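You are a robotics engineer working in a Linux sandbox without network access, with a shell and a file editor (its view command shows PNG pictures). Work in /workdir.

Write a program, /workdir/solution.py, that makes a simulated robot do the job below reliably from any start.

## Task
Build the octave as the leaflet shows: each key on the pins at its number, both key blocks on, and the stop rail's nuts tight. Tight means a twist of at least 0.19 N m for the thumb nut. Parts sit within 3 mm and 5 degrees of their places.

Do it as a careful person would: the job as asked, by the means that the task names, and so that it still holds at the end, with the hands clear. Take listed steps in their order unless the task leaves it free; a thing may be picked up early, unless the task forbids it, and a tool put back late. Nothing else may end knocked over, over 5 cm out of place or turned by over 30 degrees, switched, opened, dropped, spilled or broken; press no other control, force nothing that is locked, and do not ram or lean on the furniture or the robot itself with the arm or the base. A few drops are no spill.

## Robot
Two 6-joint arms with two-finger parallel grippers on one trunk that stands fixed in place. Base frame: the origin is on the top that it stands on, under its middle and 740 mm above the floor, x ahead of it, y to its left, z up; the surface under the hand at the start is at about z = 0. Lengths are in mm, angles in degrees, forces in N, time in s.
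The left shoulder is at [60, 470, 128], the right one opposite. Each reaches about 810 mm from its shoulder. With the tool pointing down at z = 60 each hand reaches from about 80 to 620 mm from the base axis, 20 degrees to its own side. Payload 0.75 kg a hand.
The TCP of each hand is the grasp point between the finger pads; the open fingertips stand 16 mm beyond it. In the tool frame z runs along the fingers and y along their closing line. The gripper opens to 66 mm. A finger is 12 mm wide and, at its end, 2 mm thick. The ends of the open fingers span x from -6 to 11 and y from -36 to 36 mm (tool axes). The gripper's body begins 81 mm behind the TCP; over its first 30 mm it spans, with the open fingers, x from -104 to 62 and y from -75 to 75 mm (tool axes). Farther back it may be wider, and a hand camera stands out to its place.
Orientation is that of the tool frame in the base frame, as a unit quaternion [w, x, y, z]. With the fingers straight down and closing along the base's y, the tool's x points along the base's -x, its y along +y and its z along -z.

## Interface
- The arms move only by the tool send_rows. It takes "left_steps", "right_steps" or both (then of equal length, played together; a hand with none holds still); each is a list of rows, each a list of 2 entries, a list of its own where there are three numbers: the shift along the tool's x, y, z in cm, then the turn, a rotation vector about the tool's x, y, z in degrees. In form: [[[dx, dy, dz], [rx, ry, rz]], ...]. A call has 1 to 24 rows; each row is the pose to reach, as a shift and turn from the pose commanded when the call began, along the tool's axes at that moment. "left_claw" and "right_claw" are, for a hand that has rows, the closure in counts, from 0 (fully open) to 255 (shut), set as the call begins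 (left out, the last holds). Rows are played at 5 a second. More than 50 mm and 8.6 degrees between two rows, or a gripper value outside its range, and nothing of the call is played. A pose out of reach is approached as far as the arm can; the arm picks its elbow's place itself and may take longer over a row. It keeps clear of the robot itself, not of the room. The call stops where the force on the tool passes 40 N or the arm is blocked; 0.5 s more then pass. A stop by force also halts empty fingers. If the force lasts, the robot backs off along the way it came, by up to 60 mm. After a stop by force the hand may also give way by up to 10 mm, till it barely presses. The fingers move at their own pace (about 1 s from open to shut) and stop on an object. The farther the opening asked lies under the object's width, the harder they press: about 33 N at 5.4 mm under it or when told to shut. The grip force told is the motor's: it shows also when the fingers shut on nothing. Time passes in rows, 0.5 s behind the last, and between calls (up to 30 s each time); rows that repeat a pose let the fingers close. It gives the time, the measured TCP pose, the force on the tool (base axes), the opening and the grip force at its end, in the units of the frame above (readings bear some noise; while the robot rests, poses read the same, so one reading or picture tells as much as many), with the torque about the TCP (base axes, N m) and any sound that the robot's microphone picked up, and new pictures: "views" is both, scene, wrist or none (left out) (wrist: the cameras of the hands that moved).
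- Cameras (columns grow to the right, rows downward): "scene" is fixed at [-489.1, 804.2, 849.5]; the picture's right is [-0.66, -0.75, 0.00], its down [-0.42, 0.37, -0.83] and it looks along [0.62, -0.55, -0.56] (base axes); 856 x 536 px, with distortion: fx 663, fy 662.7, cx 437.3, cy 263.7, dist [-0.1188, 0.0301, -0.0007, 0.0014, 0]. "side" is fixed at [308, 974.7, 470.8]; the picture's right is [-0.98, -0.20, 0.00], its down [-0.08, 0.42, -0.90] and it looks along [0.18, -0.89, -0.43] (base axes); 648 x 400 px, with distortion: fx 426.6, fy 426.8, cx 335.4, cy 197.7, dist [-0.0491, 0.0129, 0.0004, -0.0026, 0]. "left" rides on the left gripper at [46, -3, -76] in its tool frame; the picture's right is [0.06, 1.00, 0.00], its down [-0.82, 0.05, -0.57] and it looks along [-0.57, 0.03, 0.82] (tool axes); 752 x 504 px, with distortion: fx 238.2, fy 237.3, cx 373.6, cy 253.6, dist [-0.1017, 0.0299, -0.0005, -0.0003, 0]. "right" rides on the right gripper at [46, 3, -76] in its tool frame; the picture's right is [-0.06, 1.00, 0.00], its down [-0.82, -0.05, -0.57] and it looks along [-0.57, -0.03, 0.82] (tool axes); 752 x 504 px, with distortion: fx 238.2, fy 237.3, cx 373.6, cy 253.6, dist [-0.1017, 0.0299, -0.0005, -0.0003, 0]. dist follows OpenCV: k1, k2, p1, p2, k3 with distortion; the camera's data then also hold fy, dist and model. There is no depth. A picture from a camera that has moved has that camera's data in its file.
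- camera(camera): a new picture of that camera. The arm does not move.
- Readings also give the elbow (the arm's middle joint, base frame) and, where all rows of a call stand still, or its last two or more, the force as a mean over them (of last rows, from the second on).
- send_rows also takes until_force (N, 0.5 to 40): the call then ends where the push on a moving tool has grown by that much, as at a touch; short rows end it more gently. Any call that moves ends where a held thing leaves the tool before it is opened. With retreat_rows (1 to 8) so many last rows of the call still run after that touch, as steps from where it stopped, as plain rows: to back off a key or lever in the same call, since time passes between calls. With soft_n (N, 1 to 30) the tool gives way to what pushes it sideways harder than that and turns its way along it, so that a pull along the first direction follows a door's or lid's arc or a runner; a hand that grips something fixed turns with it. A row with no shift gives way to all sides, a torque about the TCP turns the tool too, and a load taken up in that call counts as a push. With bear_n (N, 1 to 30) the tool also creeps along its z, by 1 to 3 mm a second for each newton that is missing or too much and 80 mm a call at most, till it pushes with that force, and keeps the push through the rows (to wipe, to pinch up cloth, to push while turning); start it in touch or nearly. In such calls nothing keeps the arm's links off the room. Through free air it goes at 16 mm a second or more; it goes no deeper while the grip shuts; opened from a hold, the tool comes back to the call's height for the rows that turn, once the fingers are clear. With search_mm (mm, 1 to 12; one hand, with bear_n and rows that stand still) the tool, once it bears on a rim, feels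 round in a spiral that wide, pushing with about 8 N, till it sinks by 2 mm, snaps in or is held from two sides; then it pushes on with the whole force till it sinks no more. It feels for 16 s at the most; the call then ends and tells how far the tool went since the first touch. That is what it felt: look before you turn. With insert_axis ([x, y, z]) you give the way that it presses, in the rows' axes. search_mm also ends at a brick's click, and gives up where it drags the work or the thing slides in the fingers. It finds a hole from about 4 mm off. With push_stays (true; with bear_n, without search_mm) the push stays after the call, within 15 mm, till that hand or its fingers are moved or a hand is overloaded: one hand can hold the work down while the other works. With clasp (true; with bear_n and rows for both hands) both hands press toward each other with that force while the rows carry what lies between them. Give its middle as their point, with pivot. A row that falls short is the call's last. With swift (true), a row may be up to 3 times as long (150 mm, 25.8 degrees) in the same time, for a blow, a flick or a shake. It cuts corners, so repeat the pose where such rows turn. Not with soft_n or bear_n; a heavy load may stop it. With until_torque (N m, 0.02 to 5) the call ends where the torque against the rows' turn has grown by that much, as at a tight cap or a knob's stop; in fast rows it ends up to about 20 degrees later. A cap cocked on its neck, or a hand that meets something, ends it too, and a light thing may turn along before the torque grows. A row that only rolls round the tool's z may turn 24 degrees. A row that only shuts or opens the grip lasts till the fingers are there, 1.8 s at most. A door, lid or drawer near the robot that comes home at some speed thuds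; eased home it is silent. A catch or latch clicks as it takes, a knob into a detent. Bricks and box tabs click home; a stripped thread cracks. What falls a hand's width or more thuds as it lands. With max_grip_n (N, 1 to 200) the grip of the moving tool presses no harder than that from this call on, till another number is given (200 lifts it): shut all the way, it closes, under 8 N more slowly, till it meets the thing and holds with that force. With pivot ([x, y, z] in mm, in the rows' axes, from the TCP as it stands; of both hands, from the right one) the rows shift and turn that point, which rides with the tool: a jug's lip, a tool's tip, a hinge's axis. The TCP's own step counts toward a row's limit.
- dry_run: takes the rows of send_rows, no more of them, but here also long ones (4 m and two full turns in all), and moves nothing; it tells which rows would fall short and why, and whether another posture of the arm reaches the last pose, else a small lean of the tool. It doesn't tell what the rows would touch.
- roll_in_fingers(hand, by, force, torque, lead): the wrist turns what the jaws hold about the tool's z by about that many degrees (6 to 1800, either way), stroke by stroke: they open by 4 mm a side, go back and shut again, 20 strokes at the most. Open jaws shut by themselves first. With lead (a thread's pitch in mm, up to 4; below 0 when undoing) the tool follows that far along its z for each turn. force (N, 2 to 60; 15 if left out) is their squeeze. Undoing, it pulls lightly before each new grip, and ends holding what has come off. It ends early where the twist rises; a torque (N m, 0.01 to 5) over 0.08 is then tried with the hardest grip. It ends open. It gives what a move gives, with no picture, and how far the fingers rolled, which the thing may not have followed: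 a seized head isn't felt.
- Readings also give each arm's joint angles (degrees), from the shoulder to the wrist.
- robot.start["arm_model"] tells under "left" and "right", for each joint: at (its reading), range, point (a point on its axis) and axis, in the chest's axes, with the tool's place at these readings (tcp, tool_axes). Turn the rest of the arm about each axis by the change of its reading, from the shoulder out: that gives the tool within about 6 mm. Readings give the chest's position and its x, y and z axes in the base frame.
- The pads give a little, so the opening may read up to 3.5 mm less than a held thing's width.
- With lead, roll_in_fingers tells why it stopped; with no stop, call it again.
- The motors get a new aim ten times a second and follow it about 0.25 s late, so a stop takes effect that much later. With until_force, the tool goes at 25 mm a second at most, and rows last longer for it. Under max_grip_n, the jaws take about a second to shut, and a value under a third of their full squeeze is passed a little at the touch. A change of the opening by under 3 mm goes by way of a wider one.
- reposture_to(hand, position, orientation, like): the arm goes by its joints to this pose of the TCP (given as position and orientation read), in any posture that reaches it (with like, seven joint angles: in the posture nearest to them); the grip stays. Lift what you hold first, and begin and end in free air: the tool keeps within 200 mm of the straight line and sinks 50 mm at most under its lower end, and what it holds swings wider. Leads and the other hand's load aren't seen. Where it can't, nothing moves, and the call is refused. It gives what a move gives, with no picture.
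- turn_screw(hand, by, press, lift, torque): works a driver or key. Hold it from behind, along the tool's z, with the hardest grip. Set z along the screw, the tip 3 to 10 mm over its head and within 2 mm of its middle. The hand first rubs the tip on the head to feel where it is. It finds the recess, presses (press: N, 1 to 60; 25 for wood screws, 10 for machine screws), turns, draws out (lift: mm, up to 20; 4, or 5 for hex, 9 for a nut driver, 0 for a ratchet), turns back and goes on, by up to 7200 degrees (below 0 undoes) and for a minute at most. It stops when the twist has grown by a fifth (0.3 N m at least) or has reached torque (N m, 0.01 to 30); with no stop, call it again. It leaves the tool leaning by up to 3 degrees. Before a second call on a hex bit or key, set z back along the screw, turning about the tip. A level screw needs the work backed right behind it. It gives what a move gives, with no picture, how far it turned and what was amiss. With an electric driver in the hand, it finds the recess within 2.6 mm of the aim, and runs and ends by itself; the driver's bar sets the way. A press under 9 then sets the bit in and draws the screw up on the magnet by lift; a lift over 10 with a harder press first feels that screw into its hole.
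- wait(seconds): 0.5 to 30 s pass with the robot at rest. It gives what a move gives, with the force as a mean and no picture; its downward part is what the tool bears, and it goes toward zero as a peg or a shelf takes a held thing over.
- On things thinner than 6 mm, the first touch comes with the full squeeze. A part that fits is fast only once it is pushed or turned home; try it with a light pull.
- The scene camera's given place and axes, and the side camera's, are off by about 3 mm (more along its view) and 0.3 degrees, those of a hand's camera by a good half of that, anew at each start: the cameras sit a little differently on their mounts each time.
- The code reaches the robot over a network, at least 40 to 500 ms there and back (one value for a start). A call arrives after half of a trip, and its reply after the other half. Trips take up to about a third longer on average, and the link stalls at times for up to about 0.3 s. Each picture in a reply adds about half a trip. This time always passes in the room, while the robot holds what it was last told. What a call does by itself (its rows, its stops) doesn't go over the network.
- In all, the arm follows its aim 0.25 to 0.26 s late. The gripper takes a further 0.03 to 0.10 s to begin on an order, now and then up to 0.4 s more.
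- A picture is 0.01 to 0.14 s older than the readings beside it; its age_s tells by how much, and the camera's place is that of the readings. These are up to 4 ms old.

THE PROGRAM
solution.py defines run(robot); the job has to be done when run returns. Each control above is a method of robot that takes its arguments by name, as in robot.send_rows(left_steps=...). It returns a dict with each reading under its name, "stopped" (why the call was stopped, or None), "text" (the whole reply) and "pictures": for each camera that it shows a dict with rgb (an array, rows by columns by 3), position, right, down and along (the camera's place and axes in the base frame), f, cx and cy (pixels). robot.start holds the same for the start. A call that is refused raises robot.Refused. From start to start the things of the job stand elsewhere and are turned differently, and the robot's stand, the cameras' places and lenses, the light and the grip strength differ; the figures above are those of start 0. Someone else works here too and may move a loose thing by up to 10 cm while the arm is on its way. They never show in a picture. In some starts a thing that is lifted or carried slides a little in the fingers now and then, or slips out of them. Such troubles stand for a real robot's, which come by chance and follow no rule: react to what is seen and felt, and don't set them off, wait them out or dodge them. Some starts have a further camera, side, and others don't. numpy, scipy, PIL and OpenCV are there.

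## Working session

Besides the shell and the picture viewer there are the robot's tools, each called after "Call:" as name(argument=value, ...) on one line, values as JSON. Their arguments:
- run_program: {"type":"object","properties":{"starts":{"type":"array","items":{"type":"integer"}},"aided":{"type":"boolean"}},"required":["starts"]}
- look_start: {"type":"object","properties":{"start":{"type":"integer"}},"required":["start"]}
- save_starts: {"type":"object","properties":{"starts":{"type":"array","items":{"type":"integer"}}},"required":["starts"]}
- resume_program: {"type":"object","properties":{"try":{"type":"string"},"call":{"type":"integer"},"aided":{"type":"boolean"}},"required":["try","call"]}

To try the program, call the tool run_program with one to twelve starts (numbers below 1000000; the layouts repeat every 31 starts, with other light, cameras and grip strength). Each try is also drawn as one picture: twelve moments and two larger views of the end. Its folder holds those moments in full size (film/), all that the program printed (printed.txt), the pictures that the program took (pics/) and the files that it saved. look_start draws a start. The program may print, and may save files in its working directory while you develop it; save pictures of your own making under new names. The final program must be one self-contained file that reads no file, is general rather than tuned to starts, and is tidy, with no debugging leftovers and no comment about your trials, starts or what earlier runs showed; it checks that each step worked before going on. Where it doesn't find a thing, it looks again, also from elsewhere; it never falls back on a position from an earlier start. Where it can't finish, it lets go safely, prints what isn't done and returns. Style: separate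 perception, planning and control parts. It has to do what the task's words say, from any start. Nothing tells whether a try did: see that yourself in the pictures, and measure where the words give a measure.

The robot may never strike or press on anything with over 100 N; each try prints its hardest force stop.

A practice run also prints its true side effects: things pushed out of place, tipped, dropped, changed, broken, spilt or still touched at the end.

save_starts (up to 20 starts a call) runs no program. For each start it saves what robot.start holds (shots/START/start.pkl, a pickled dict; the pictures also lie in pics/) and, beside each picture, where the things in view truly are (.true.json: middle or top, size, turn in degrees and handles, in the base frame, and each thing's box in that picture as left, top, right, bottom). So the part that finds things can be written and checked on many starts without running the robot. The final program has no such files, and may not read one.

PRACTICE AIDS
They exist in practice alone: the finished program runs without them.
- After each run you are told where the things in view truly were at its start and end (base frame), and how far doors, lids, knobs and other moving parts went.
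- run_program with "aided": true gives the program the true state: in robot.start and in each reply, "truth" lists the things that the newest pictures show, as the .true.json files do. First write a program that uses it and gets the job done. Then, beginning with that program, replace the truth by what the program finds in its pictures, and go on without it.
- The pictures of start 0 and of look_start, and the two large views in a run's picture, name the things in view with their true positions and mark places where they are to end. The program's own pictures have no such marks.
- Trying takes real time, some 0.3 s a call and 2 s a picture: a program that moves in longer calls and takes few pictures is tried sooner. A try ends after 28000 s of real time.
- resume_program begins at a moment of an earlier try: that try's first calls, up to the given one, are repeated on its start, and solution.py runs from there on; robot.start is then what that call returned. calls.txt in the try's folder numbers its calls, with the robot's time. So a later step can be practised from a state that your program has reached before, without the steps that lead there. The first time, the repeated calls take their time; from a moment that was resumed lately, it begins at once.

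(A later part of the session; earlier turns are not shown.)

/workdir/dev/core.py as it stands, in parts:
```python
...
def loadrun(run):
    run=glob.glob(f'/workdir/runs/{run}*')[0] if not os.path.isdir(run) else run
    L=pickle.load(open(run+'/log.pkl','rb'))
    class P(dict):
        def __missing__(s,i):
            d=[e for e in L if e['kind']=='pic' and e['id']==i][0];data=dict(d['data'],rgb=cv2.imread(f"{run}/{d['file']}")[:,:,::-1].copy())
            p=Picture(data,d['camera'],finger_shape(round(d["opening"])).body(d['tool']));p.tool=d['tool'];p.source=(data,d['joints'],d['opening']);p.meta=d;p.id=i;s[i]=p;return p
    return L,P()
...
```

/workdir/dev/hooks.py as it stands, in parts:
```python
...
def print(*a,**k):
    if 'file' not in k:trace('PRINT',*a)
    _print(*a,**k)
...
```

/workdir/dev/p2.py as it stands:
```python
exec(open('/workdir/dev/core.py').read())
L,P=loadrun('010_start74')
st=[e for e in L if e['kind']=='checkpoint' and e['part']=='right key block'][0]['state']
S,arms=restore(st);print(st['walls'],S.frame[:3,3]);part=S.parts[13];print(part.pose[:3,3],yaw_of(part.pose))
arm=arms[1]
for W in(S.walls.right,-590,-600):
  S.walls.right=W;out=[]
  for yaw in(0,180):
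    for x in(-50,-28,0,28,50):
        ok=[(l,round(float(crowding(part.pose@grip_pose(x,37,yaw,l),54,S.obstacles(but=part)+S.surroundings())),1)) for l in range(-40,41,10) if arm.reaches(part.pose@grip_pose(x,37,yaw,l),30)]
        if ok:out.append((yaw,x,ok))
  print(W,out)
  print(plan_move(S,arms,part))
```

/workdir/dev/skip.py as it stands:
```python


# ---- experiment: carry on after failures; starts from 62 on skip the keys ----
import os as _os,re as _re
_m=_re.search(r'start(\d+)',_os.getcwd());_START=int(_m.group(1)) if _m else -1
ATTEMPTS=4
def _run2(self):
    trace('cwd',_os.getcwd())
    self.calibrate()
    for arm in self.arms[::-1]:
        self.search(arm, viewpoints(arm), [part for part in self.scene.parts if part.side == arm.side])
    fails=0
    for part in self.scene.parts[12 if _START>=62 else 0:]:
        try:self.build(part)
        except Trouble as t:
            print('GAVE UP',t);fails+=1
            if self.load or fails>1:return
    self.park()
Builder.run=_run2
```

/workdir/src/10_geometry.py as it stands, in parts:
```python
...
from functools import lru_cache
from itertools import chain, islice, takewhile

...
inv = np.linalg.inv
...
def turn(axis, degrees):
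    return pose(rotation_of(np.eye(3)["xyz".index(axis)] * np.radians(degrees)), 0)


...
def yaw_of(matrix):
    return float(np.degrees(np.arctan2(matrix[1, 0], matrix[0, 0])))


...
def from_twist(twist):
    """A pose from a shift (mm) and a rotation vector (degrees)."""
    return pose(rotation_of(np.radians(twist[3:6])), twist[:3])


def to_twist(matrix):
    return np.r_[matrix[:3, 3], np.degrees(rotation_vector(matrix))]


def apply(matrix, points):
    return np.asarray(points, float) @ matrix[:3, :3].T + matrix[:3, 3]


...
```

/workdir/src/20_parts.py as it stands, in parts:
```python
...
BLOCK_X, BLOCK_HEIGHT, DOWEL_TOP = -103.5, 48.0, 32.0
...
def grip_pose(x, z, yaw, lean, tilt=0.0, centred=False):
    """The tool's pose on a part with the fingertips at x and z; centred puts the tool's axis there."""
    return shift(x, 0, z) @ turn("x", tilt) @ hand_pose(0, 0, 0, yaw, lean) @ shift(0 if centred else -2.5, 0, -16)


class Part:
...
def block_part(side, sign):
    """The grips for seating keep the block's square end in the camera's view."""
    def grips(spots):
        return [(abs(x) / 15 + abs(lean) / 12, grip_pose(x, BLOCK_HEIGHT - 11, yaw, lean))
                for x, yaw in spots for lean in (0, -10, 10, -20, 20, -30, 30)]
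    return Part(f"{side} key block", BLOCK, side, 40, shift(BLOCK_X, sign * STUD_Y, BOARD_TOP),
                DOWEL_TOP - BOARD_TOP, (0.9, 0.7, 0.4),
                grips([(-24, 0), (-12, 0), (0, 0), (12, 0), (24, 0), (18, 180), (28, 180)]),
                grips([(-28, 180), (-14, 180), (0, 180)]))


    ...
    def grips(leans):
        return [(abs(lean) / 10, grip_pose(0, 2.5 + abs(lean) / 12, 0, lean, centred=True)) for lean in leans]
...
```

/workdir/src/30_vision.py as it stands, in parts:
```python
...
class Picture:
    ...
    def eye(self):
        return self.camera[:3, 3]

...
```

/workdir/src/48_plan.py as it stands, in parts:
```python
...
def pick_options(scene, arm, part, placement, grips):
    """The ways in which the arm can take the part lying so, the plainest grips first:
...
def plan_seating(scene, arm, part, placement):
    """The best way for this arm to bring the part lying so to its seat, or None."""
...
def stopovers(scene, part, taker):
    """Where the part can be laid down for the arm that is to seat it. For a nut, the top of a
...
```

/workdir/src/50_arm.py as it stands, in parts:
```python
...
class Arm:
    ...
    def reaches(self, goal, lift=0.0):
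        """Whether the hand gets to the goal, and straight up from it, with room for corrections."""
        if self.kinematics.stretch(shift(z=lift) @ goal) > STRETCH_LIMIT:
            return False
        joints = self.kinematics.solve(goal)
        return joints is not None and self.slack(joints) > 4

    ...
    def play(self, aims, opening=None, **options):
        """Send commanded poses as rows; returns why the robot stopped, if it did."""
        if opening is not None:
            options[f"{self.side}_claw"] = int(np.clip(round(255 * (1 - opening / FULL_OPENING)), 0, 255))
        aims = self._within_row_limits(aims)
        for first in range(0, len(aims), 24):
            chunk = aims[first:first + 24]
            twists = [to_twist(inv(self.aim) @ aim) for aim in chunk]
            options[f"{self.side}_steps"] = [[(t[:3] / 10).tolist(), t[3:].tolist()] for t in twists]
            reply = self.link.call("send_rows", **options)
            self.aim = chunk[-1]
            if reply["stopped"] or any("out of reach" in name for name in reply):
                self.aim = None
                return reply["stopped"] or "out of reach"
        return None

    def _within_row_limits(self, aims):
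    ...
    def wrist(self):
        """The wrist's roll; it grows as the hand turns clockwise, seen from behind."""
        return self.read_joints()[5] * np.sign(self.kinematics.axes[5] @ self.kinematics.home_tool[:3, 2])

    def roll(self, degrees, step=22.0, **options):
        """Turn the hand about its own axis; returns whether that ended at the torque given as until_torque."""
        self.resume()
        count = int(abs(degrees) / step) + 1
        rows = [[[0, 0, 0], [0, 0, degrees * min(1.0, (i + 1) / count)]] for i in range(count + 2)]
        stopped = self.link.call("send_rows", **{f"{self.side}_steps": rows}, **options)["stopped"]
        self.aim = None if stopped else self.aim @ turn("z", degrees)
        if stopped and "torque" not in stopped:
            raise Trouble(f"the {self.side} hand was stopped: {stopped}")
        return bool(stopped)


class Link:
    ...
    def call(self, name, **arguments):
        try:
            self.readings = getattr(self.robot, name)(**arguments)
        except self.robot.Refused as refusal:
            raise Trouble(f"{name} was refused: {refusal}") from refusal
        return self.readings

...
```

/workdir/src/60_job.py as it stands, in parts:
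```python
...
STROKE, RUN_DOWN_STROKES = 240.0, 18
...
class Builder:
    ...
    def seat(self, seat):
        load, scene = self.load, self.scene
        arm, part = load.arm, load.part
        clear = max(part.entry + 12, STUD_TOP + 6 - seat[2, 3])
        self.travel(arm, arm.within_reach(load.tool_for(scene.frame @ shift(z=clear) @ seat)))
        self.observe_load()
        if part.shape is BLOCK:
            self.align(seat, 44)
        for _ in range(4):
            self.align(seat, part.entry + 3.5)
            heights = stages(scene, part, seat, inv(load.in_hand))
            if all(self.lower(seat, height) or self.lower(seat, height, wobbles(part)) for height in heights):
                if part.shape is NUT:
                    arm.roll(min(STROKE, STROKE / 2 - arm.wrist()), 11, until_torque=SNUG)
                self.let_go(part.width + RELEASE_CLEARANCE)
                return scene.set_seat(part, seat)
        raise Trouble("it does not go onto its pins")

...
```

```bash
cd /workdir; cat >> dev/p2.py <<'E'
S.walls.right=-590
op=list(pick_options(S,arm,part,part.pose,part.fetch_grips));print([(round(o[1],1),apply(o[3],(2.5,0,16))[0],o[3][:3,2]) for o in op])
sp=stopovers(S,part,arm);print(len(sp),[(s[:2,3].tolist(),round(yaw_of(s))) for s in sp[:6]])
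for s in sp[:8]:
    on=plan_seating(S,arm,part,s);print([arm.reaches(s@o[3],30) for o in op],on and on.cost)
E
python3 dev/p2.py | tail -10
```

```text
(-590.0, np.float64(742.0)) [348.76  10.82   0.17]
[  82.61 -341.58   -0.58] 177.89936358191414
-590.0 [(0, -50, [(-40, 1.3), (-30, 3.0)]), (0, -28, [(-40, 2.2), (-30, 4.4)]), (0, 0, [(-40, 4.4)]), (0, 28, [(-40, 4.4), (40, 2.6)]), (0, 50, [(40, 0.0)]), (180, -50, [(30, 0.0), (40, 3.4)]), (180, -28, [(30, 0.0), (40, 3.4)]), (180, 0, [(40, 3.4)]), (180, 28, [(-40, 4.1), (40, 4.4)]), (180, 50, [(-40, 3.7)])]
None
-590 [(0, -50, [(-40, 1.3), (-30, 3.0)]), (0, -28, [(-40, 2.2), (-30, 4.4)]), (0, 0, [(-40, 4.4)]), (0, 28, [(-40, 4.4), (40, 2.6)]), (0, 50, [(40, 0.0)]), (180, -50, [(30, 0.0), (40, 3.4)]), (180, -28, [(30, 0.0), (40, 3.4)]), (180, 0, [(40, 3.4)]), (180, 28, [(-40, 4.1), (40, 4.4)]), (180, 50, [(-40, 3.7)])]
None
-600 [(0, -50, [(-40, 1.3), (-30, 3.0)]), (0, -28, [(-40, 2.2), (-30, 4.4)]), (0, 0, [(-40, 4.4), (40, 4.0)]), (0, 28, [(-40, 4.4), (40, 2.6)]), (0, 50, [(30, 1.9), (40, 0.0)]), (180, -50, [(30, 0.0), (40, 3.4)]), (180, -28, [(30, 0.0), (40, 3.4)]), (180, 0, [(-40, 4.4), (40, 3.4)]), (180, 28, [(-40, 4.1), (40, 4.4)]), (180, 50, [(-40, 3.7), (40, 10.7)])]
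<__main__.Plan object at 0x7efc753f7c50>
[(4.4, np.float64(-28.0), array([ 0.5 , -0.  , -0.87]))]
0 []
```

```bash
cd /workdir; cat > dev/p3.py <<'E'
exec(open('/workdir/dev/core.py').read())
for run in sorted(glob.glob('/workdir/runs/0[01][09]*')):
  L,P=loadrun(run);C=[e for e in L if e['kind']=='call']
  for i,e in enumerate(C):
    if any('out of reach' in k for k in e['reply']):
        print(run)
        for c in C[i-2:i+1]:
            r=c['reply'];print(c['n'],c['name'],{k:(len(v) if isinstance(v,list) else v) for k,v in c['args'].items()},r['left_position'],r['left_joint angles'],r['stopped'])
        print(np.array(e['args']['left_steps']).reshape(-1,6)[::3])
        print([k for k in e['reply'] if 'reach' in k or 'allow' in k],e['reply']['text'][:400])
E
python3 dev/p3.py | cut -c1-330
```

```text
/workdir/runs/010_start63
551 send_rows {'left_claw': 255, 'left_steps': 4} [374.1, 69.9, 91.5] [52.2, 30.4, 0.0, 72.2, -0.8, 73.7, 149.4] None
552 send_rows {'left_claw': 116, 'left_steps': 4} [374.4, 70.1, 91.6] [52.2, 30.4, 0.0, 72.2, -0.9, 73.7, 149.4] None
553 send_rows {'left_steps': 7} [374.5, 69.8, 91.8] [52.2, 30.4, 0.0, 72.2, -0.8, 73.6, 175.3] None
[[   0.    0.    0.    0.    0.  -20.]
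 [   0.    0.    0.    0.    0.  -80.]
 [   0.    0.    0.    0.    0. -100.]]
['left hand out of reach, approached as far as the arm can', "left joints allow a turn about the tool's z of"] t: 1346.5
left_position: [374.5, 69.8, 91.8]
left_orientation: [0.007, 0.878, -0.477, 0.033]
left_ft_force: [0.3, -1.5, -0.5]
left_wrist_torque: [0.2, 0.17, -0.04]
left_grip_width: 36.0
left_gripper_force: 0.0
left_joint angles: [52.2, 30.4, 0.0, 72.2, -0.8, 73.6, 175.3]
left_elbow: [184.1, 310.0, 357.0]
left hand out of reach, approached as far as the arm can: row 2 (row 2: joint 6 at its end (1 
/workdir/runs/010_start63
575 send_rows {'left_claw': 116, 'left_steps': 4} [373.9, 69.8, 94.0] [52.1, 30.2, 0.0, 72.1, -0.5, 73.9, 115.4] None
576 send_rows {'left_steps': 16} [370.5, 69.6, 141.9] [52.3, 28.9, 0.0, 65.1, -0.2, 83.1, 41.7] None
578 send_rows {'left_steps': 24} [504.7, 124.9, 199.8] [37.6, 50.2, 0.0, 15.5, 0.5, 108.3, -42.7] None
[[  0.02   0.03   0.02  -0.06   0.05   7.4 ]
 [  0.08   0.11   0.06  -0.23   0.21  29.61]
 [  0.13   0.2    0.11  -0.4    0.36  51.82]
 [  0.19   0.28   0.15  -0.57   0.52  74.03]
 [ -3.44   2.31  -1.7    0.35  -0.25  72.99]
 [-13.74   8.54  -4.43  -0.55  -1.55  69.76]
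 [-24.14  14.92  -7.47  -2.15  -2.98  66.4 ]
 [-27.54  16.74  -8.24  -2.97  -3.09  65.26]]
['left hand out of reach, approached as far as the arm can', "left joints allow a turn about the tool's z of"] t: 1382.9
left_position: [504.7, 124.9, 199.8]
left_orientation: [0.053, 0.646, 0.762, -0.002]
left_ft_force: [-8.1, 5.8, -1.9]
left_wrist_torque: [-0.02, -0.17, 0.09]
left_grip_width: 36.0
left_gripper_force: 0.0
left_joint angles: [37.6, 50.2, 0.0, 15.5, 0.5, 108.3, -42.7]
left_elbow: [273.0, 306.0, 275.2]
left hand out of reach, approached as far as the arm can: row 16 (row 16: the arm is stret
```

```bash
cd /workdir; python3 - <<'E'
def sub(fn,a,b):
    s=open(fn).read();assert s.count(a)==1,(fn,a,s.count(a));open(fn,'w').write(s.replace(a,b))
A='src/50_arm.py'
sub(A,'''            twists = [to_twist(inv(self.aim) @ aim) for aim in chunk]
            options[f"{self.side}_steps"] = [[(t[:3] / 10).tolist(), t[3:].tolist()] for t in twists]
            reply = self.link.call("send_rows", **options)
            self.aim = chunk[-1]
            if reply["stopped"] or any("out of reach" in name for name in reply):
                self.aim = None
                return reply["stopped"] or "out of reach"
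        return None
''','''            stopped = self._send([to_twist(inv(self.aim) @ aim) for aim in chunk], options)
            if stopped:
                return stopped
        return None

    def _send(self, twists, options):
        rows = [[(twist[:3] / 10).tolist(), twist[3:].tolist()] for twist in twists]
        reply = self.link.call("send_rows", **{f"{self.side}_steps": rows}, **options)
        stopped = reply["stopped"] or next((name for name in reply if "out of reach" in name), None)
        self.aim = None if stopped else self.aim @ from_twist(twists[-1])
        return stopped
''')
sub(A,'''        rows = [[[0, 0, 0], [0, 0, degrees * min(1.0, (i + 1) / count)]] for i in range(count + 2)]
        stopped = self.link.call("send_rows", **{f"{self.side}_steps": rows}, **options)["stopped"]
        self.aim = None if stopped else self.aim @ turn("z", degrees)
''','''        stopped = self._send([np.eye(6)[5] * degrees * min(1.0, (i + 1) / count) for i in range(count + 2)], options)
''')
sub('src/60_job.py',"arm.roll(min(STROKE, STROKE / 2 - arm.wrist()), 11","arm.roll(np.clip(STROKE / 2 - arm.wrist(), 0, STROKE), 11")
P='src/20_parts.py'
sub(P,'''    def grips(spots):
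        return [(abs(x) / 15 + abs(lean) / 12, grip_pose(x, BLOCK_HEIGHT - 11, yaw, lean))
                for x, yaw in spots for lean in (0, -10, 10, -20, 20, -30, 30)]''','''    def grips(spots, leans=(0, -10, 10, -20, 20, -30, 30)):
        return [(abs(x) / 15 + abs(lean) / 12, grip_pose(x, BLOCK_HEIGHT - 11, yaw, lean))
                for x, yaw in spots for lean in leans]''')
sub(P,'''grips([(-28, 180), (-14, 180), (0, 180)]))''','''grips([(-28, 180), (-14, 180), (0, 180)]) + grips(product((-28, 0, 28), (0, 180)), (-40, 40)))''')
sub('src/10_geometry.py',"import chain, islice, takewhile","import chain, islice, product, takewhile")
s=open('dev/skip.py').read().replace("[12 if _START>=62 else 0:]","[12 if _START>=900 else 0:]").replace("fails>1","fails>2");open('dev/skip.py','w').write(s)
E
./build.sh dev/hooks.py dev/skip.py; python3 dev/names.py
```

```text
undefined set()
unused []
unknown attrs set()
```

Call:
run_program(starts=[31,32,35,36,37,39,41,42,43,44,45,46], aided=true)

```text
start 31: the program ran to its end; ended at 1139 s after 541 calls; force stops 0; side effects: none; picture: runs/014_start31/film.png
truly, at the start (base frame, mm): octave frame middle [377.0, -60.0, 41.0], turned -90.0 degrees; loose natural key middle [324.0, 114.0, 19.0], turned -89.0 degrees; loose sharp key middle [398.0, 168.0, 19.0], turned -91.0 degrees; loose natural key middle [356.0, 214.0, 19.0], turned -91.0 degrees; loose sharp key middle [422.0, 260.0, 19.0], turned -92.0 degrees; loose natural key middle [391.0, 298.0, 19.0], turned -90.0 degrees; loose natural key middle [548.0, 361.0, 19.0], turned -94.0 degrees; loose sharp key middle [414.0, -213.0, 19.0], turned -90.0 degrees; loose natural key middle [384.0, -249.0, 19.0], turned -90.0 degrees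; loose sharp key middle [434.0, -290.0, 19.0], turned -88.0 degrees; loose natural key middle [312.0, -337.0, 19.0], turned -91.0 degrees; loose sharp key middle [440.0, -386.0, 19.0], turned -86.0 degrees; loose natural key middle [387.0, -430.0, 19.0], turned -90.0 degrees; key block middle [322.0, 465.0, 24.0], turned 9.0 degrees; key block middle [227.0, -525.0, 24.0], turned 36.0 degrees; key stop rail middle [568.0, 479.0, 6.0], turned -20.0 degrees
truly, at the end (base frame, mm): octave frame middle [376.0, -59.0, 41.0], turned -89.0 degrees; loose natural key middle [365.0, -59.0, 50.0], turned -89.0 degrees; loose sharp key middle [390.0, 3.0, 50.0], turned -89.0 degrees; loose natural key middle [365.0, -12.0, 50.0], turned -89.0 degrees; loose sharp key middle [390.0, -25.0, 50.0], turned -89.0 degrees; loose natural key middle [364.0, 12.0, 50.0], turned -89.0 degrees; loose natural key middle [365.0, -35.0, 50.0], turned -89.0 degrees; loose sharp key middle [392.0, -93.0, 50.0], turned -89.0 degrees; loose natural key middle [366.0, -130.0, 50.0], turned -89.0 degrees; loose sharp key middle [391.0, -67.0, 50.0], turned -89.0 degrees; loose natural key middle [366.0, -106.0, 50.0], turned -89.0 degrees; loose sharp key middle [392.0, -120.0, 50.0], turned -89.0 degrees; loose natural key middle [366.0, -82.0, 50.0], turned -89.0 degrees; key block middle [271.0, 44.0, 42.0], turned -89.0 degrees; key block middle [274.0, -164.0, 42.0], turned -89.0 degrees; key stop rail middle [358.0, -59.0, 64.0], turned -89.0 degrees
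right thumb nut: the right hand has no way to [ 264. -246.   37.]
right thumb nut: the right hand has no way to [ 263. -247.   39.]
right thumb nut: the right hand has no way to [ 264. -246.   39.]
right thumb nut: the right hand has no way to [ 264. -246.   39.]
GAVE UP right thumb nut could not be put on

start 32: the program ran to its end; ended at 2082 s after 898 calls; force stops 0; side effects: none; picture: runs/014_start32/film.png
truly, at the start (base frame, mm): octave frame middle [394.0, -31.0, 41.0], turned -89.0 degrees; loose natural key middle [385.0, 126.0, 19.0], turned -90.0 degrees; loose sharp key middle [394.0, 176.0, 19.0], turned -88.0 degrees; loose natural key middle [385.0, 217.0, 19.0], turned -90.0 degrees; loose sharp key middle [434.0, 260.0, 19.0], turned -92.0 degrees; loose natural key middle [385.0, 305.0, 19.0], turned -89.0 degrees; loose natural key middle [388.0, 351.0, 19.0], turned -90.0 degrees; loose sharp key middle [404.0, -197.0, 19.0], turned -87.0 degrees; loose natural key middle [391.0, -251.0, 19.0], turned -90.0 degrees; loose sharp key middle [468.0, -296.0, 19.0], turned -90.0 degrees; loose natural key middle [406.0, -342.0, 19.0], turned -92.0 degrees; loose sharp key middle [412.0, -397.0, 19.0], turned -91.0 degrees; loose natural key middle [386.0, -437.0, 19.0], turned -89.0 degrees; key block middle [299.0, 452.0, 24.0], turned 42.0 degrees; key block middle [300.0, -568.0, 24.0], turned 60.0 degrees; key stop rail middle [435.0, 537.0, 6.0], turned 87.0 degrees
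truly, at the end (base frame, mm): octave frame middle [392.0, -32.0, 41.0], turned -90.0 degrees; loose natural key middle [381.0, -32.0, 50.0], turned -89.0 degrees; loose sharp key middle [407.0, 29.0, 50.0], turned -89.0 degrees; loose natural key middle [380.0, 15.0, 50.0], turned -90.0 degrees; loose sharp key middle [407.0, 1.0, 50.0], turned -90.0 degrees; loose natural key middle [381.0, 38.0, 50.0], turned -89.0 degrees; loose natural key middle [381.0, -9.0, 50.0], turned -90.0 degrees; loose sharp key middle [407.0, -67.0, 50.0], turned -89.0 degrees; loose natural key middle [382.0, -103.0, 50.0], turned -90.0 degrees; loose sharp key middle [407.0, -40.0, 50.0], turned -89.0 degrees; loose natural key middle [382.0, -79.0, 50.0], turned -90.0 degrees; loose sharp key middle [407.0, -94.0, 50.0], turned -89.0 degrees; loose natural key middle [381.0, -56.0, 50.0], turned -89.0 degrees; key block middle [288.0, 71.0, 42.0], turned -90.0 degrees; key block middle [300.0, -568.0, 24.0], turned 60.0 degrees; key stop rail middle [374.0, -32.0, 64.0], turned 90.0 degrees
right key block: right key block was not found
right key block: right key block was not found
right key block: right key block was not found
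right key block: right key block was not found
GAVE UP right key block could not be put on
stop rail: it does not go onto its pins

start 35: the program ran to its end; ended at 1535 s after 840 calls; force stops 0; side effects: none; picture: runs/014_start35/film.png
truly, at the start (base frame, mm): octave frame middle [397.0, -41.0, 41.0], turned -88.0 degrees; loose natural key middle [406.0, 133.0, 19.0], turned -92.0 degrees; loose sharp key middle [416.0, 173.0, 19.0], turned -90.0 degrees; loose natural key middle [371.0, 224.0, 19.0], turned -90.0 degrees; loose sharp key middle [414.0, 260.0, 19.0], turned -90.0 degrees; loose natural key middle [390.0, 300.0, 19.0], turned -90.0 degrees; loose natural key middle [343.0, 379.0, 19.0], turned -93.0 degrees; loose sharp key middle [413.0, -207.0, 19.0], turned -92.0 degrees; loose natural key middle [391.0, -251.0, 19.0], turned -90.0 degrees; loose sharp key middle [349.0, -296.0, 19.0], turned -93.0 degrees; loose natural key middle [494.0, -348.0, 19.0], turned -91.0 degrees; loose sharp key middle [402.0, -391.0, 19.0], turned -87.0 degrees; loose natural key middle [370.0, -441.0, 19.0], turned -93.0 degrees; key block middle [389.0, 453.0, 24.0], turned 104.0 degrees; key block middle [242.0, -530.0, 24.0], turned 66.0 degrees; key stop rail middle [606.0, 367.0, 6.0], turned 80.0 degrees
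truly, at the end (base frame, mm): octave frame middle [393.0, -41.0, 41.0], turned -88.0 degrees; loose natural key middle [382.0, -42.0, 50.0], turned -88.0 degrees; loose sharp key middle [406.0, 20.0, 50.0], turned -88.0 degrees; loose natural key middle [380.0, 5.0, 50.0], turned -88.0 degrees; loose sharp key middle [407.0, -8.0, 50.0], turned -88.0 degrees; loose natural key middle [380.0, 29.0, 50.0], turned -88.0 degrees; loose natural key middle [381.0, -18.0, 50.0], turned -88.0 degrees; loose sharp key middle [409.0, -76.0, 50.0], turned -88.0 degrees; loose natural key middle [385.0, -112.0, 50.0], turned -88.0 degrees; loose sharp key middle [408.0, -49.0, 50.0], turned -88.0 degrees; loose natural key middle [383.0, -89.0, 50.0], turned -88.0 degrees; loose sharp key middle [410.0, -103.0, 50.0], turned -88.0 degrees; loose natural key middle [383.0, -65.0, 50.0], turned -88.0 degrees; key block middle [286.0, 59.0, 42.0], turned -88.0 degrees; key block middle [293.0, -148.0, 42.0], turned -88.0 degrees; key stop rail middle [375.0, -42.0, 64.0], turned 92.0 degrees
left key block: it does not sit right
left key block: it does not sit right
left key block: it does not sit right
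left key block: it does not sit right
GAVE UP left key block could not be put on
right key block: it does not sit right
right key block: it does not sit right
stop rail: it does not go onto its pins

start 36: the program ran to its end; ended at 1406 s after 710 calls; force stops 0; side effects: none; picture: runs/014_start36/film.png
truly, at the start (base frame, mm): octave frame middle [373.0, -47.0, 41.0], turned -92.0 degrees; loose natural key middle [363.0, 132.0, 19.0], turned -93.0 degrees; loose sharp key middle [417.0, 174.0, 19.0], turned -90.0 degrees; loose natural key middle [330.0, 220.0, 19.0], turned -90.0 degrees; loose sharp key middle [414.0, 260.0, 19.0], turned -90.0 degrees; loose natural key middle [390.0, 298.0, 19.0], turned -90.0 degrees; loose natural key middle [441.0, 366.0, 19.0], turned 82.0 degrees; loose sharp key middle [439.0, -205.0, 19.0], turned -91.0 degrees; loose natural key middle [367.0, -257.0, 19.0], turned -90.0 degrees; loose sharp key middle [477.0, -298.0, 19.0], turned -87.0 degrees; loose natural key middle [390.0, -340.0, 19.0], turned -90.0 degrees; loose sharp key middle [410.0, -385.0, 19.0], turned -90.0 degrees; loose natural key middle [405.0, -420.0, 19.0], turned -90.0 degrees; key block middle [270.0, 471.0, 24.0], turned 112.0 degrees; key block middle [346.0, -536.0, 24.0], turned 16.0 degrees; key stop rail middle [527.0, 478.0, 6.0], turned -161.0 degrees
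truly, at the end (base frame, mm): octave frame middle [367.0, -42.0, 41.0], turned -91.0 degrees; loose natural key middle [356.0, -41.0, 50.0], turned -91.0 degrees; loose sharp key middle [383.0, 19.0, 50.0], turned -91.0 degrees; loose natural key middle [357.0, 5.0, 50.0], turned -91.0 degrees; loose sharp key middle [382.0, -9.0, 50.0], turned -91.0 degrees; loose natural key middle [357.0, 29.0, 50.0], turned -91.0 degrees; loose natural key middle [357.0, -18.0, 50.0], turned -91.0 degrees; loose sharp key middle [382.0, -77.0, 50.0], turned -91.0 degrees; loose natural key middle [355.0, -112.0, 50.0], turned -91.0 degrees; loose sharp key middle [382.0, -50.0, 50.0], turned -91.0 degrees; loose natural key middle [356.0, -89.0, 50.0], turned -91.0 degrees; loose sharp key middle [381.0, -104.0, 50.0], turned -91.0 degrees; loose natural key middle [356.0, -65.0, 50.0], turned -91.0 degrees; key block middle [265.0, 63.0, 42.0], turned -90.0 degrees; key block middle [263.0, -145.0, 42.0], turned -91.0 degrees; key stop rail middle [350.0, -42.0, 64.0], turned -91.0 degrees
left key block: it does not sit right
left key block: it does not sit right

start 37: the program ran to its end; ended at 1654 s after 845 calls; force stops 0; side effects: none; picture: runs/014_start37/film.png
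truly, at the start (base frame, mm): octave frame middle [356.0, -47.0, 41.0], turned -84.0 degrees; loose natural key middle [385.0, 126.0, 19.0], turned -90.0 degrees; loose sharp key middle [417.0, 174.0, 19.0], turned -90.0 degrees; loose natural key middle [385.0, 217.0, 19.0], turned -90.0 degrees; loose sharp key middle [375.0, 253.0, 19.0], turned -89.0 degrees; loose natural key middle [331.0, 299.0, 19.0], turned -92.0 degrees; loose natural key middle [399.0, 349.0, 19.0], turned -90.0 degrees; loose sharp key middle [414.0, -213.0, 19.0], turned -90.0 degrees; loose natural key middle [394.0, -252.0, 19.0], turned -89.0 degrees; loose sharp key middle [479.0, -292.0, 19.0], turned -92.0 degrees; loose natural key middle [403.0, -345.0, 19.0], turned -88.0 degrees; loose sharp key middle [390.0, -388.0, 19.0], turned -89.0 degrees; loose natural key middle [392.0, -427.0, 19.0], turned -91.0 degrees; key block middle [432.0, 422.0, 24.0], turned 98.0 degrees; key block middle [330.0, -532.0, 24.0], turned 43.0 degrees; key stop rail middle [658.0, 426.0, 6.0], turned 109.0 degrees
truly, at the end (base frame, mm): octave frame middle [354.0, -48.0, 41.0], turned -84.0 degrees; loose natural key middle [344.0, -49.0, 50.0], turned -84.0 degrees; loose sharp key middle [363.0, 15.0, 50.0], turned -84.0 degrees; loose natural key middle [338.0, -2.0, 50.0], turned -84.0 degrees; loose sharp key middle [366.0, -13.0, 50.0], turned -84.0 degrees; loose natural key middle [336.0, 22.0, 50.0], turned -84.0 degrees; loose natural key middle [341.0, -25.0, 50.0], turned -84.0 degrees; loose sharp key middle [373.0, -81.0, 50.0], turned -84.0 degrees; loose natural key middle [350.0, -119.0, 50.0], turned -84.0 degrees; loose sharp key middle [370.0, -55.0, 50.0], turned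 -84.0 degrees; loose natural key middle [348.0, -96.0, 50.0], turned -84.0 degrees; loose sharp key middle [375.0, -108.0, 50.0], turned -84.0 degrees; loose natural key middle [346.0, -72.0, 50.0], turned -84.0 degrees; key block middle [241.0, 46.0, 42.0], turned -84.0 degrees; key block middle [261.0, -161.0, 42.0], turned -84.0 degrees; key stop rail middle [660.0, 427.0, 6.0], turned 111.0 degrees
stop rail: it does not go onto its pins
stop rail: it does not go onto its pins
stop rail: it does not go onto its pins
stop rail: it does not go onto its pins
GAVE UP stop rail could not be put on

start 39: the program ran to its end; ended at 1312 s after 665 calls; force stops 0; side effects: none; picture: runs/014_start39/film.png
truly, at the start (base frame, mm): octave frame middle [384.0, -35.0, 41.0], turned -89.0 degrees; loose natural key middle [351.0, 131.0, 19.0], turned -92.0 degrees; loose sharp key middle [426.0, 173.0, 19.0], turned -90.0 degrees; loose natural key middle [385.0, 217.0, 19.0], turned -90.0 degrees; loose sharp key middle [445.0, 258.0, 19.0], turned -91.0 degrees; loose natural key middle [486.0, 306.0, 19.0], turned -88.0 degrees; loose natural key middle [387.0, 351.0, 19.0], turned -90.0 degrees; loose sharp key middle [334.0, -209.0, 19.0], turned -90.0 degrees; loose natural key middle [397.0, -251.0, 19.0], turned -91.0 degrees; loose sharp key middle [398.0, -292.0, 19.0], turned -90.0 degrees; loose natural key middle [421.0, -339.0, 19.0], turned -89.0 degrees; loose sharp key middle [410.0, -385.0, 19.0], turned -90.0 degrees; loose natural key middle [445.0, -427.0, 19.0], turned -87.0 degrees; key block middle [380.0, 449.0, 24.0], turned 133.0 degrees; key block middle [267.0, -509.0, 24.0], turned -70.0 degrees; key stop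 rail middle [597.0, 403.0, 6.0], turned -180.0 degrees
truly, at the end (base frame, mm): octave frame middle [382.0, -33.0, 41.0], turned -88.0 degrees; loose natural key middle [371.0, -34.0, 50.0], turned -89.0 degrees; loose sharp key middle [395.0, 29.0, 50.0], turned -88.0 degrees; loose natural key middle [370.0, 13.0, 50.0], turned -88.0 degrees; loose sharp key middle [396.0, 0.0, 50.0], turned -88.0 degrees; loose natural key middle [369.0, 37.0, 50.0], turned -88.0 degrees; loose natural key middle [371.0, -10.0, 50.0], turned -88.0 degrees; loose sharp key middle [398.0, -68.0, 50.0], turned -88.0 degrees; loose natural key middle [374.0, -104.0, 50.0], turned -88.0 degrees; loose sharp key middle [398.0, -41.0, 50.0], turned -88.0 degrees; loose natural key middle [373.0, -80.0, 50.0], turned -88.0 degrees; loose sharp key middle [399.0, -95.0, 50.0], turned -88.0 degrees; loose natural key middle [372.0, -57.0, 50.0], turned -88.0 degrees; key block middle [276.0, 68.0, 42.0], turned -88.0 degrees; key block middle [282.0, -140.0, 42.0], turned -88.0 degrees; key stop rail middle [365.0, -34.0, 64.0], turned 92.0 degrees
right key block: it does not sit right
right key block: it does not sit right
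right key block: it does not sit right
right key block: it does not sit right
GAVE UP right key block could not be put on

start 41: the program ran to its end; ended at 1359 s after 618 calls; force stops 0; side effects: none; picture: runs/014_start41/film.png
truly, at the start (base frame, mm): octave frame middle [389.0, -32.0, 41.0], turned -89.0 degrees; loose natural key middle [385.0, 126.0, 19.0], turned -90.0 degrees; loose sharp key middle [416.0, 166.0, 19.0], turned -93.0 degrees; loose natural key middle [340.0, 213.0, 19.0], turned -88.0 degrees; loose sharp key middle [414.0, 260.0, 19.0], turned -90.0 degrees; loose natural key middle [391.0, 298.0, 19.0], turned -90.0 degrees; loose natural key middle [370.0, 352.0, 19.0], turned -87.0 degrees; loose sharp key middle [412.0, -212.0, 19.0], turned -86.0 degrees; loose natural key middle [381.0, -255.0, 19.0], turned -90.0 degrees; loose sharp key middle [412.0, -299.0, 19.0], turned -90.0 degrees; loose natural key middle [430.0, -341.0, 19.0], turned -91.0 degrees; loose sharp key middle [426.0, -401.0, 19.0], turned -90.0 degrees; loose natural key middle [454.0, -435.0, 19.0], turned -90.0 degrees; key block middle [286.0, 468.0, 24.0], turned -25.0 degrees; key block middle [210.0, -527.0, 24.0], turned 144.0 degrees; key stop rail middle [614.0, 333.0, 6.0], turned 88.0 degrees
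truly, at the end (base frame, mm): octave frame middle [384.0, -27.0, 41.0], turned -87.0 degrees; loose natural key middle [373.0, -28.0, 50.0], turned -87.0 degrees; loose sharp key middle [395.0, 35.0, 50.0], turned -87.0 degrees; loose natural key middle [370.0, 19.0, 50.0], turned -87.0 degrees; loose sharp key middle [397.0, 6.0, 50.0], turned -88.0 degrees; loose natural key middle [370.0, 43.0, 50.0], turned -87.0 degrees; loose natural key middle [371.0, -4.0, 50.0], turned -87.0 degrees; loose sharp key middle [400.0, -62.0, 50.0], turned -88.0 degrees; loose natural key middle [376.0, -99.0, 50.0], turned -88.0 degrees; loose sharp key middle [399.0, -35.0, 50.0], turned -87.0 degrees; loose natural key middle [375.0, -75.0, 50.0], turned -87.0 degrees; loose sharp key middle [401.0, -89.0, 50.0], turned -87.0 degrees; loose natural key middle [374.0, -51.0, 50.0], turned -87.0 degrees; key block middle [275.0, 72.0, 42.0], turned -88.0 degrees; key block middle [210.0, -527.0, 24.0], turned 144.0 degrees; key stop rail middle [366.0, -28.0, 64.0], turned 93.0 degrees
right key block: the right hand was stopped: right hand out of reach, approached as far as the arm can
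right key block: the right hand was stopped: right hand out of reach, approached as far as the arm can
right key block: the right hand was stopped: right hand out of reach, approached as far as the arm can
right key block: the right hand was stopped: right hand out of reach, approached as far as the arm can
GAVE UP right key block could not be put on
stop rail: it is not where it was seen

start 42: the program ran to its end; ended at 1462 s after 682 calls; force stops 0; side effects: none; picture: runs/014_start42/film.png
truly, at the start (base frame, mm): octave frame middle [383.0, -49.0, 41.0], turned -94.0 degrees; loose natural key middle [363.0, 131.0, 19.0], turned -92.0 degrees; loose sharp key middle [404.0, 181.0, 19.0], turned -88.0 degrees; loose natural key middle [405.0, 222.0, 19.0], turned -91.0 degrees; loose sharp key middle [414.0, 260.0, 19.0], turned -90.0 degrees; loose natural key middle [364.0, 301.0, 19.0], turned -88.0 degrees; loose natural key middle [321.0, 351.0, 19.0], turned -91.0 degrees; loose sharp key middle [414.0, -213.0, 19.0], turned -90.0 degrees; loose natural key middle [391.0, -251.0, 19.0], turned -90.0 degrees; loose sharp key middle [448.0, -295.0, 19.0], turned -89.0 degrees; loose natural key middle [398.0, -339.0, 19.0], turned -91.0 degrees; loose sharp key middle [410.0, -385.0, 19.0], turned -90.0 degrees; loose natural key middle [373.0, -425.0, 19.0], turned -92.0 degrees; key block middle [281.0, 464.0, 24.0], turned 65.0 degrees; key block middle [302.0, -482.0, 24.0], turned -88.0 degrees; key stop rail middle [516.0, 441.0, 6.0], turned 25.0 degrees
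truly, at the end (base frame, mm): octave frame middle [382.0, -50.0, 41.0], turned -94.0 degrees; loose natural key middle [371.0, -49.0, 50.0], turned -94.0 degrees; loose sharp key middle [401.0, 10.0, 50.0], turned -94.0 degrees; loose natural key middle [374.0, -2.0, 50.0], turned -94.0 degrees; loose sharp key middle [399.0, -18.0, 50.0], turned -94.0 degrees; loose natural key middle [376.0, 21.0, 50.0], turned -94.0 degrees; loose natural key middle [373.0, -26.0, 50.0], turned -94.0 degrees; loose sharp key middle [394.0, -86.0, 50.0], turned -94.0 degrees; loose natural key middle [366.0, -120.0, 50.0], turned -94.0 degrees; loose sharp key middle [396.0, -59.0, 50.0], turned -94.0 degrees; loose natural key middle [367.0, -96.0, 50.0], turned -94.0 degrees; loose sharp key middle [392.0, -113.0, 50.0], turned -94.0 degrees; loose natural key middle [369.0, -73.0, 50.0], turned -94.0 degrees; key block middle [286.0, 61.0, 42.0], turned -94.0 degrees; key block middle [271.0, -146.0, 42.0], turned -94.0 degrees; key stop rail middle [364.0, -49.0, 64.0], turned 86.0 degrees
key 11: the right hand was stopped: stopped in row 1 (right hand): the held thing left the tool; the commanded pose is now the measured one
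stop rail: the left hand was stopped: stopped in row 11 (left hand): the held thing left the tool; the commanded pose is now the measured one
left thumb nut: the left hand was stopped: stopped in row 17 (left hand): the held thing left the tool; the commanded pose is now the measured one
left thumb nut: left thumb nut was not found
left thumb nut: left thumb nut was not found
GAVE UP left thumb nut could not be put on

start 43: the program ran to its end; ended at 2026 s after 799 calls; force stops 0; side effects: none; picture: runs/014_start43/film.png
truly, at the start (base frame, mm): octave frame middle [350.0, 8.0, 41.0], turned -90.0 degrees; loose natural key middle [282.0, 167.0, 19.0], turned -89.0 degrees; loose sharp key middle [347.0, 218.0, 19.0], turned -89.0 degrees; loose natural key middle [338.0, 261.0, 19.0], turned -91.0 degrees; loose sharp key middle [390.0, 304.0, 19.0], turned -88.0 degrees; loose natural key middle [346.0, 356.0, 19.0], turned -91.0 degrees; loose natural key middle [338.0, 401.0, 19.0], turned -90.0 degrees; loose sharp key middle [350.0, -155.0, 19.0], turned -92.0 degrees; loose natural key middle [289.0, -208.0, 19.0], turned -90.0 degrees; loose sharp key middle [362.0, -249.0, 19.0], turned -90.0 degrees; loose natural key middle [340.0, -290.0, 19.0], turned -90.0 degrees; loose sharp key middle [360.0, -335.0, 19.0], turned -90.0 degrees; loose natural key middle [376.0, -386.0, 19.0], turned -93.0 degrees; key block middle [356.0, 540.0, 24.0], turned -72.0 degrees; key block middle [82.0, -342.0, 24.0], turned 87.0 degrees; key stop rail middle [468.0, 448.0, 6.0], turned 1.0 degrees
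truly, at the end (base frame, mm): octave frame middle [345.0, 13.0, 41.0], turned -89.0 degrees; loose natural key middle [334.0, 12.0, 50.0], turned -89.0 degrees; loose sharp key middle [359.0, 74.0, 50.0], turned -89.0 degrees; loose natural key middle [333.0, 59.0, 50.0], turned -89.0 degrees; loose sharp key middle [359.0, 46.0, 50.0], turned -89.0 degrees; loose natural key middle [332.0, 83.0, 50.0], turned -89.0 degrees; loose natural key middle [333.0, 36.0, 50.0], turned -89.0 degrees; loose sharp key middle [360.0, -22.0, 50.0], turned -89.0 degrees; loose natural key middle [335.0, -58.0, 50.0], turned -89.0 degrees; loose sharp key middle [360.0, 4.0, 50.0], turned -89.0 degrees; loose natural key middle [335.0, -35.0, 50.0], turned -89.0 degrees; loose sharp key middle [340.0, -355.0, 6.0], turned 138.0 degrees; loose natural key middle [334.0, -11.0, 50.0], turned -89.0 degrees; key block middle [240.0, 115.0, 42.0], turned -89.0 degrees; key block middle [82.0, -342.0, 24.0], turned 87.0 degrees; key stop rail middle [327.0, 12.0, 64.0], turned 91.0 degrees
key 3: it is not where it was seen
key 5: the left hand was stopped: stopped in row 9 (left hand): the held thing left the tool; the commanded pose is now the measured one
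key 10: the right hand was stopped: stopped in row 1 (right hand): the held thing left the tool; the commanded pose is now the measured one
key 11: the right hand was stopped: stopped in row 9 (right hand): the held thing left the tool; the commanded pose is now the measured one
key 11: key 11 was not found
key 11: key 11 was not found
key 11: key 11 was not found
GAVE UP key 11 could not be put on
right key block: the right hand was stopped: stopped in row 13 (right hand): the arm was blocked (arm near the robot's body); the commanded pose is now the measured one
right key block: the right hand was stopped: right hand out of reach, approached as far as the arm can
right key block: the right hand was stopped: right hand out of reach, approached as far as the arm can
right key block: the right hand was stopped: right hand out of reach, approached as far as the arm can
GAVE UP right key block could not be put on

start 44: the program ran to its end; ended at 1262 s after 610 calls; force stops 0; side effects: none; picture: runs/014_start44/film.png
truly, at the start (base frame, mm): octave frame middle [383.0, -54.0, 41.0], turned -88.0 degrees; loose natural key middle [412.0, 120.0, 19.0], turned -95.0 degrees; loose sharp key middle [417.0, 174.0, 19.0], turned -90.0 degrees; loose natural key middle [385.0, 217.0, 19.0], turned -90.0 degrees; loose sharp key middle [414.0, 260.0, 19.0], turned -90.0 degrees; loose natural key middle [364.0, 304.0, 19.0], turned -89.0 degrees; loose natural key middle [387.0, 351.0, 19.0], turned -90.0 degrees; loose sharp key middle [392.0, -216.0, 19.0], turned -90.0 degrees; loose natural key middle [391.0, -251.0, 19.0], turned -90.0 degrees; loose sharp key middle [455.0, -298.0, 19.0], turned -88.0 degrees; loose natural key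 middle [390.0, -340.0, 19.0], turned -90.0 degrees; loose sharp key middle [410.0, -385.0, 19.0], turned -90.0 degrees; loose natural key middle [437.0, -436.0, 19.0], turned -94.0 degrees; key block middle [319.0, 453.0, 24.0], turned -9.0 degrees; key block middle [314.0, -539.0, 24.0], turned 86.0 degrees; key stop rail middle [584.0, 456.0, 6.0], turned 164.0 degrees
truly, at the end (base frame, mm): octave frame middle [381.0, -51.0, 41.0], turned -88.0 degrees; loose natural key middle [370.0, -51.0, 50.0], turned -88.0 degrees; loose sharp key middle [393.0, 11.0, 50.0], turned -88.0 degrees; loose natural key middle [368.0, -4.0, 50.0], turned -88.0 degrees; loose sharp key middle [394.0, -18.0, 50.0], turned -88.0 degrees; loose natural key middle [367.0, 19.0, 50.0], turned -88.0 degrees; loose natural key middle [368.0, -28.0, 50.0], turned -88.0 degrees; loose sharp key middle [397.0, -86.0, 50.0], turned -88.0 degrees; loose natural key middle [372.0, -122.0, 50.0], turned -88.0 degrees; loose sharp key middle [395.0, -59.0, 50.0], turned -88.0 degrees; loose natural key middle [371.0, -98.0, 50.0], turned -88.0 degrees; loose sharp key middle [398.0, -112.0, 50.0], turned -88.0 degrees; loose natural key middle [370.0, -75.0, 50.0], turned -88.0 degrees; key block middle [274.0, 49.0, 42.0], turned -88.0 degrees; key block middle [314.0, -539.0, 24.0], turned 86.0 degrees; key stop rail middle [363.0, -52.0, 64.0], turned 92.0 degrees
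right key block: the right hand was stopped: right hand out of reach, approached as far as the arm can
right key block: the right hand was stopped: right hand out of reach, approached as far as the arm can
right key block: the right hand was stopped: right hand out of reach, approached as far as the arm can
right key block: the right hand was stopped: right hand out of reach, approached as far as the arm can
GAVE UP right key block could not be put on

start 45: the program ran to its end; ended at 1633 s after 728 calls; force stops 0; side effects: none; picture: runs/014_start45/film.png
truly, at the start (base frame, mm): octave frame middle [389.0, 4.0, 41.0], turned -92.0 degrees; loose natural key middle [354.0, 178.0, 19.0], turned -89.0 degrees; loose sharp key middle [364.0, 218.0, 19.0], turned -89.0 degrees; loose natural key middle [395.0, 261.0, 19.0], turned -91.0 degrees; loose sharp key middle [447.0, 308.0, 19.0], turned -88.0 degrees; loose natural key middle [462.0, 352.0, 19.0], turned -92.0 degrees; loose natural key middle [388.0, 401.0, 19.0], turned -90.0 degrees; loose sharp key middle [345.0, -156.0, 19.0], turned -90.0 degrees; loose natural key middle [366.0, -206.0, 19.0], turned -87.0 degrees; loose sharp key middle [393.0, -250.0, 19.0], turned -90.0 degrees; loose natural key middle [390.0, -290.0, 19.0], turned -90.0 degrees; loose sharp key middle [435.0, -334.0, 19.0], turned -92.0 degrees; loose natural key middle [412.0, -382.0, 19.0], turned -89.0 degrees; key block middle [404.0, 506.0, 24.0], turned -171.0 degrees; key block middle [248.0, -483.0, 24.0], turned -71.0 degrees; key stop rail middle [608.0, 525.0, 6.0], turned -27.0 degrees
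truly, at the end (base frame, mm): octave frame middle [386.0, 7.0, 41.0], turned -91.0 degrees; loose natural key middle [376.0, 7.0, 50.0], turned -91.0 degrees; loose sharp key middle [403.0, 68.0, 50.0], turned -91.0 degrees; loose natural key middle [377.0, 54.0, 50.0], turned -92.0 degrees; loose sharp key middle [402.0, 39.0, 50.0], turned -92.0 degrees; loose natural key middle [377.0, 78.0, 50.0], turned -91.0 degrees; loose natural key middle [376.0, 30.0, 50.0], turned -92.0 degrees; loose sharp key middle [400.0, -29.0, 50.0], turned -92.0 degrees; loose natural key middle [374.0, -64.0, 50.0], turned -91.0 degrees; loose sharp key middle [401.0, -2.0, 50.0], turned -92.0 degrees; loose natural key middle [374.0, -40.0, 50.0], turned -91.0 degrees; loose sharp key middle [400.0, -56.0, 50.0], turned -91.0 degrees; loose natural key middle [375.0, -16.0, 50.0], turned -91.0 degrees; key block middle [286.0, 113.0, 42.0], turned -91.0 degrees; key block middle [281.0, -95.0, 42.0], turned -91.0 degrees; key stop rail middle [369.0, 7.0, 64.0], turned -91.0 degrees
left key block: it does not sit right
right key block: it does not sit right
right key block: it does not sit right

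start 46: the program ran to its end; ended at 1291 s after 635 calls; force stops 0; side effects: none; picture: runs/014_start46/film.png
truly, at the start (base frame, mm): octave frame middle [367.0, -53.0, 41.0], turned -88.0 degrees; loose natural key middle [362.0, 133.0, 19.0], turned -89.0 degrees; loose sharp key middle [417.0, 174.0, 19.0], turned -90.0 degrees; loose natural key middle [296.0, 219.0, 19.0], turned -91.0 degrees; loose sharp key middle [414.0, 260.0, 19.0], turned -90.0 degrees; loose natural key middle [391.0, 298.0, 19.0], turned -90.0 degrees; loose natural key middle [320.0, 363.0, 19.0], turned -89.0 degrees; loose sharp key middle [414.0, -213.0, 19.0], turned -90.0 degrees; loose natural key middle [393.0, -249.0, 19.0], turned -89.0 degrees; loose sharp key middle [435.0, -289.0, 19.0], turned -89.0 degrees; loose natural key middle [369.0, -338.0, 19.0], turned -88.0 degrees; loose sharp key middle [398.0, -383.0, 19.0], turned -89.0 degrees; loose natural key middle [352.0, -424.0, 19.0], turned -89.0 degrees; key block middle [252.0, 491.0, 24.0], turned 97.0 degrees; key block middle [369.0, -502.0, 24.0], turned -74.0 degrees; key stop rail middle [597.0, 479.0, 6.0], turned 60.0 degrees
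truly, at the end (base frame, mm): octave frame middle [367.0, -52.0, 41.0], turned -88.0 degrees; loose natural key middle [355.0, -52.0, 50.0], turned -88.0 degrees; loose sharp key middle [380.0, 10.0, 50.0], turned -88.0 degrees; loose natural key middle [354.0, -5.0, 50.0], turned -88.0 degrees; loose sharp key middle [381.0, -18.0, 50.0], turned -88.0 degrees; loose natural key middle [354.0, 18.0, 50.0], turned -88.0 degrees; loose natural key middle [355.0, -29.0, 50.0], turned -88.0 degrees; loose sharp key middle [383.0, -87.0, 50.0], turned -88.0 degrees; loose natural key middle [358.0, -123.0, 50.0], turned -88.0 degrees; loose sharp key middle [382.0, -60.0, 50.0], turned -88.0 degrees; loose natural key middle [357.0, -99.0, 50.0], turned -88.0 degrees; loose sharp key middle [384.0, -113.0, 50.0], turned -88.0 degrees; loose natural key middle [357.0, -76.0, 50.0], turned -88.0 degrees; key block middle [260.0, 49.0, 42.0], turned -88.0 degrees; key block middle [267.0, -159.0, 42.0], turned -88.0 degrees; key stop rail middle [349.0, -53.0, 64.0], turned 91.0 degrees
right key block: it does not sit right
right key block: it does not sit right
```

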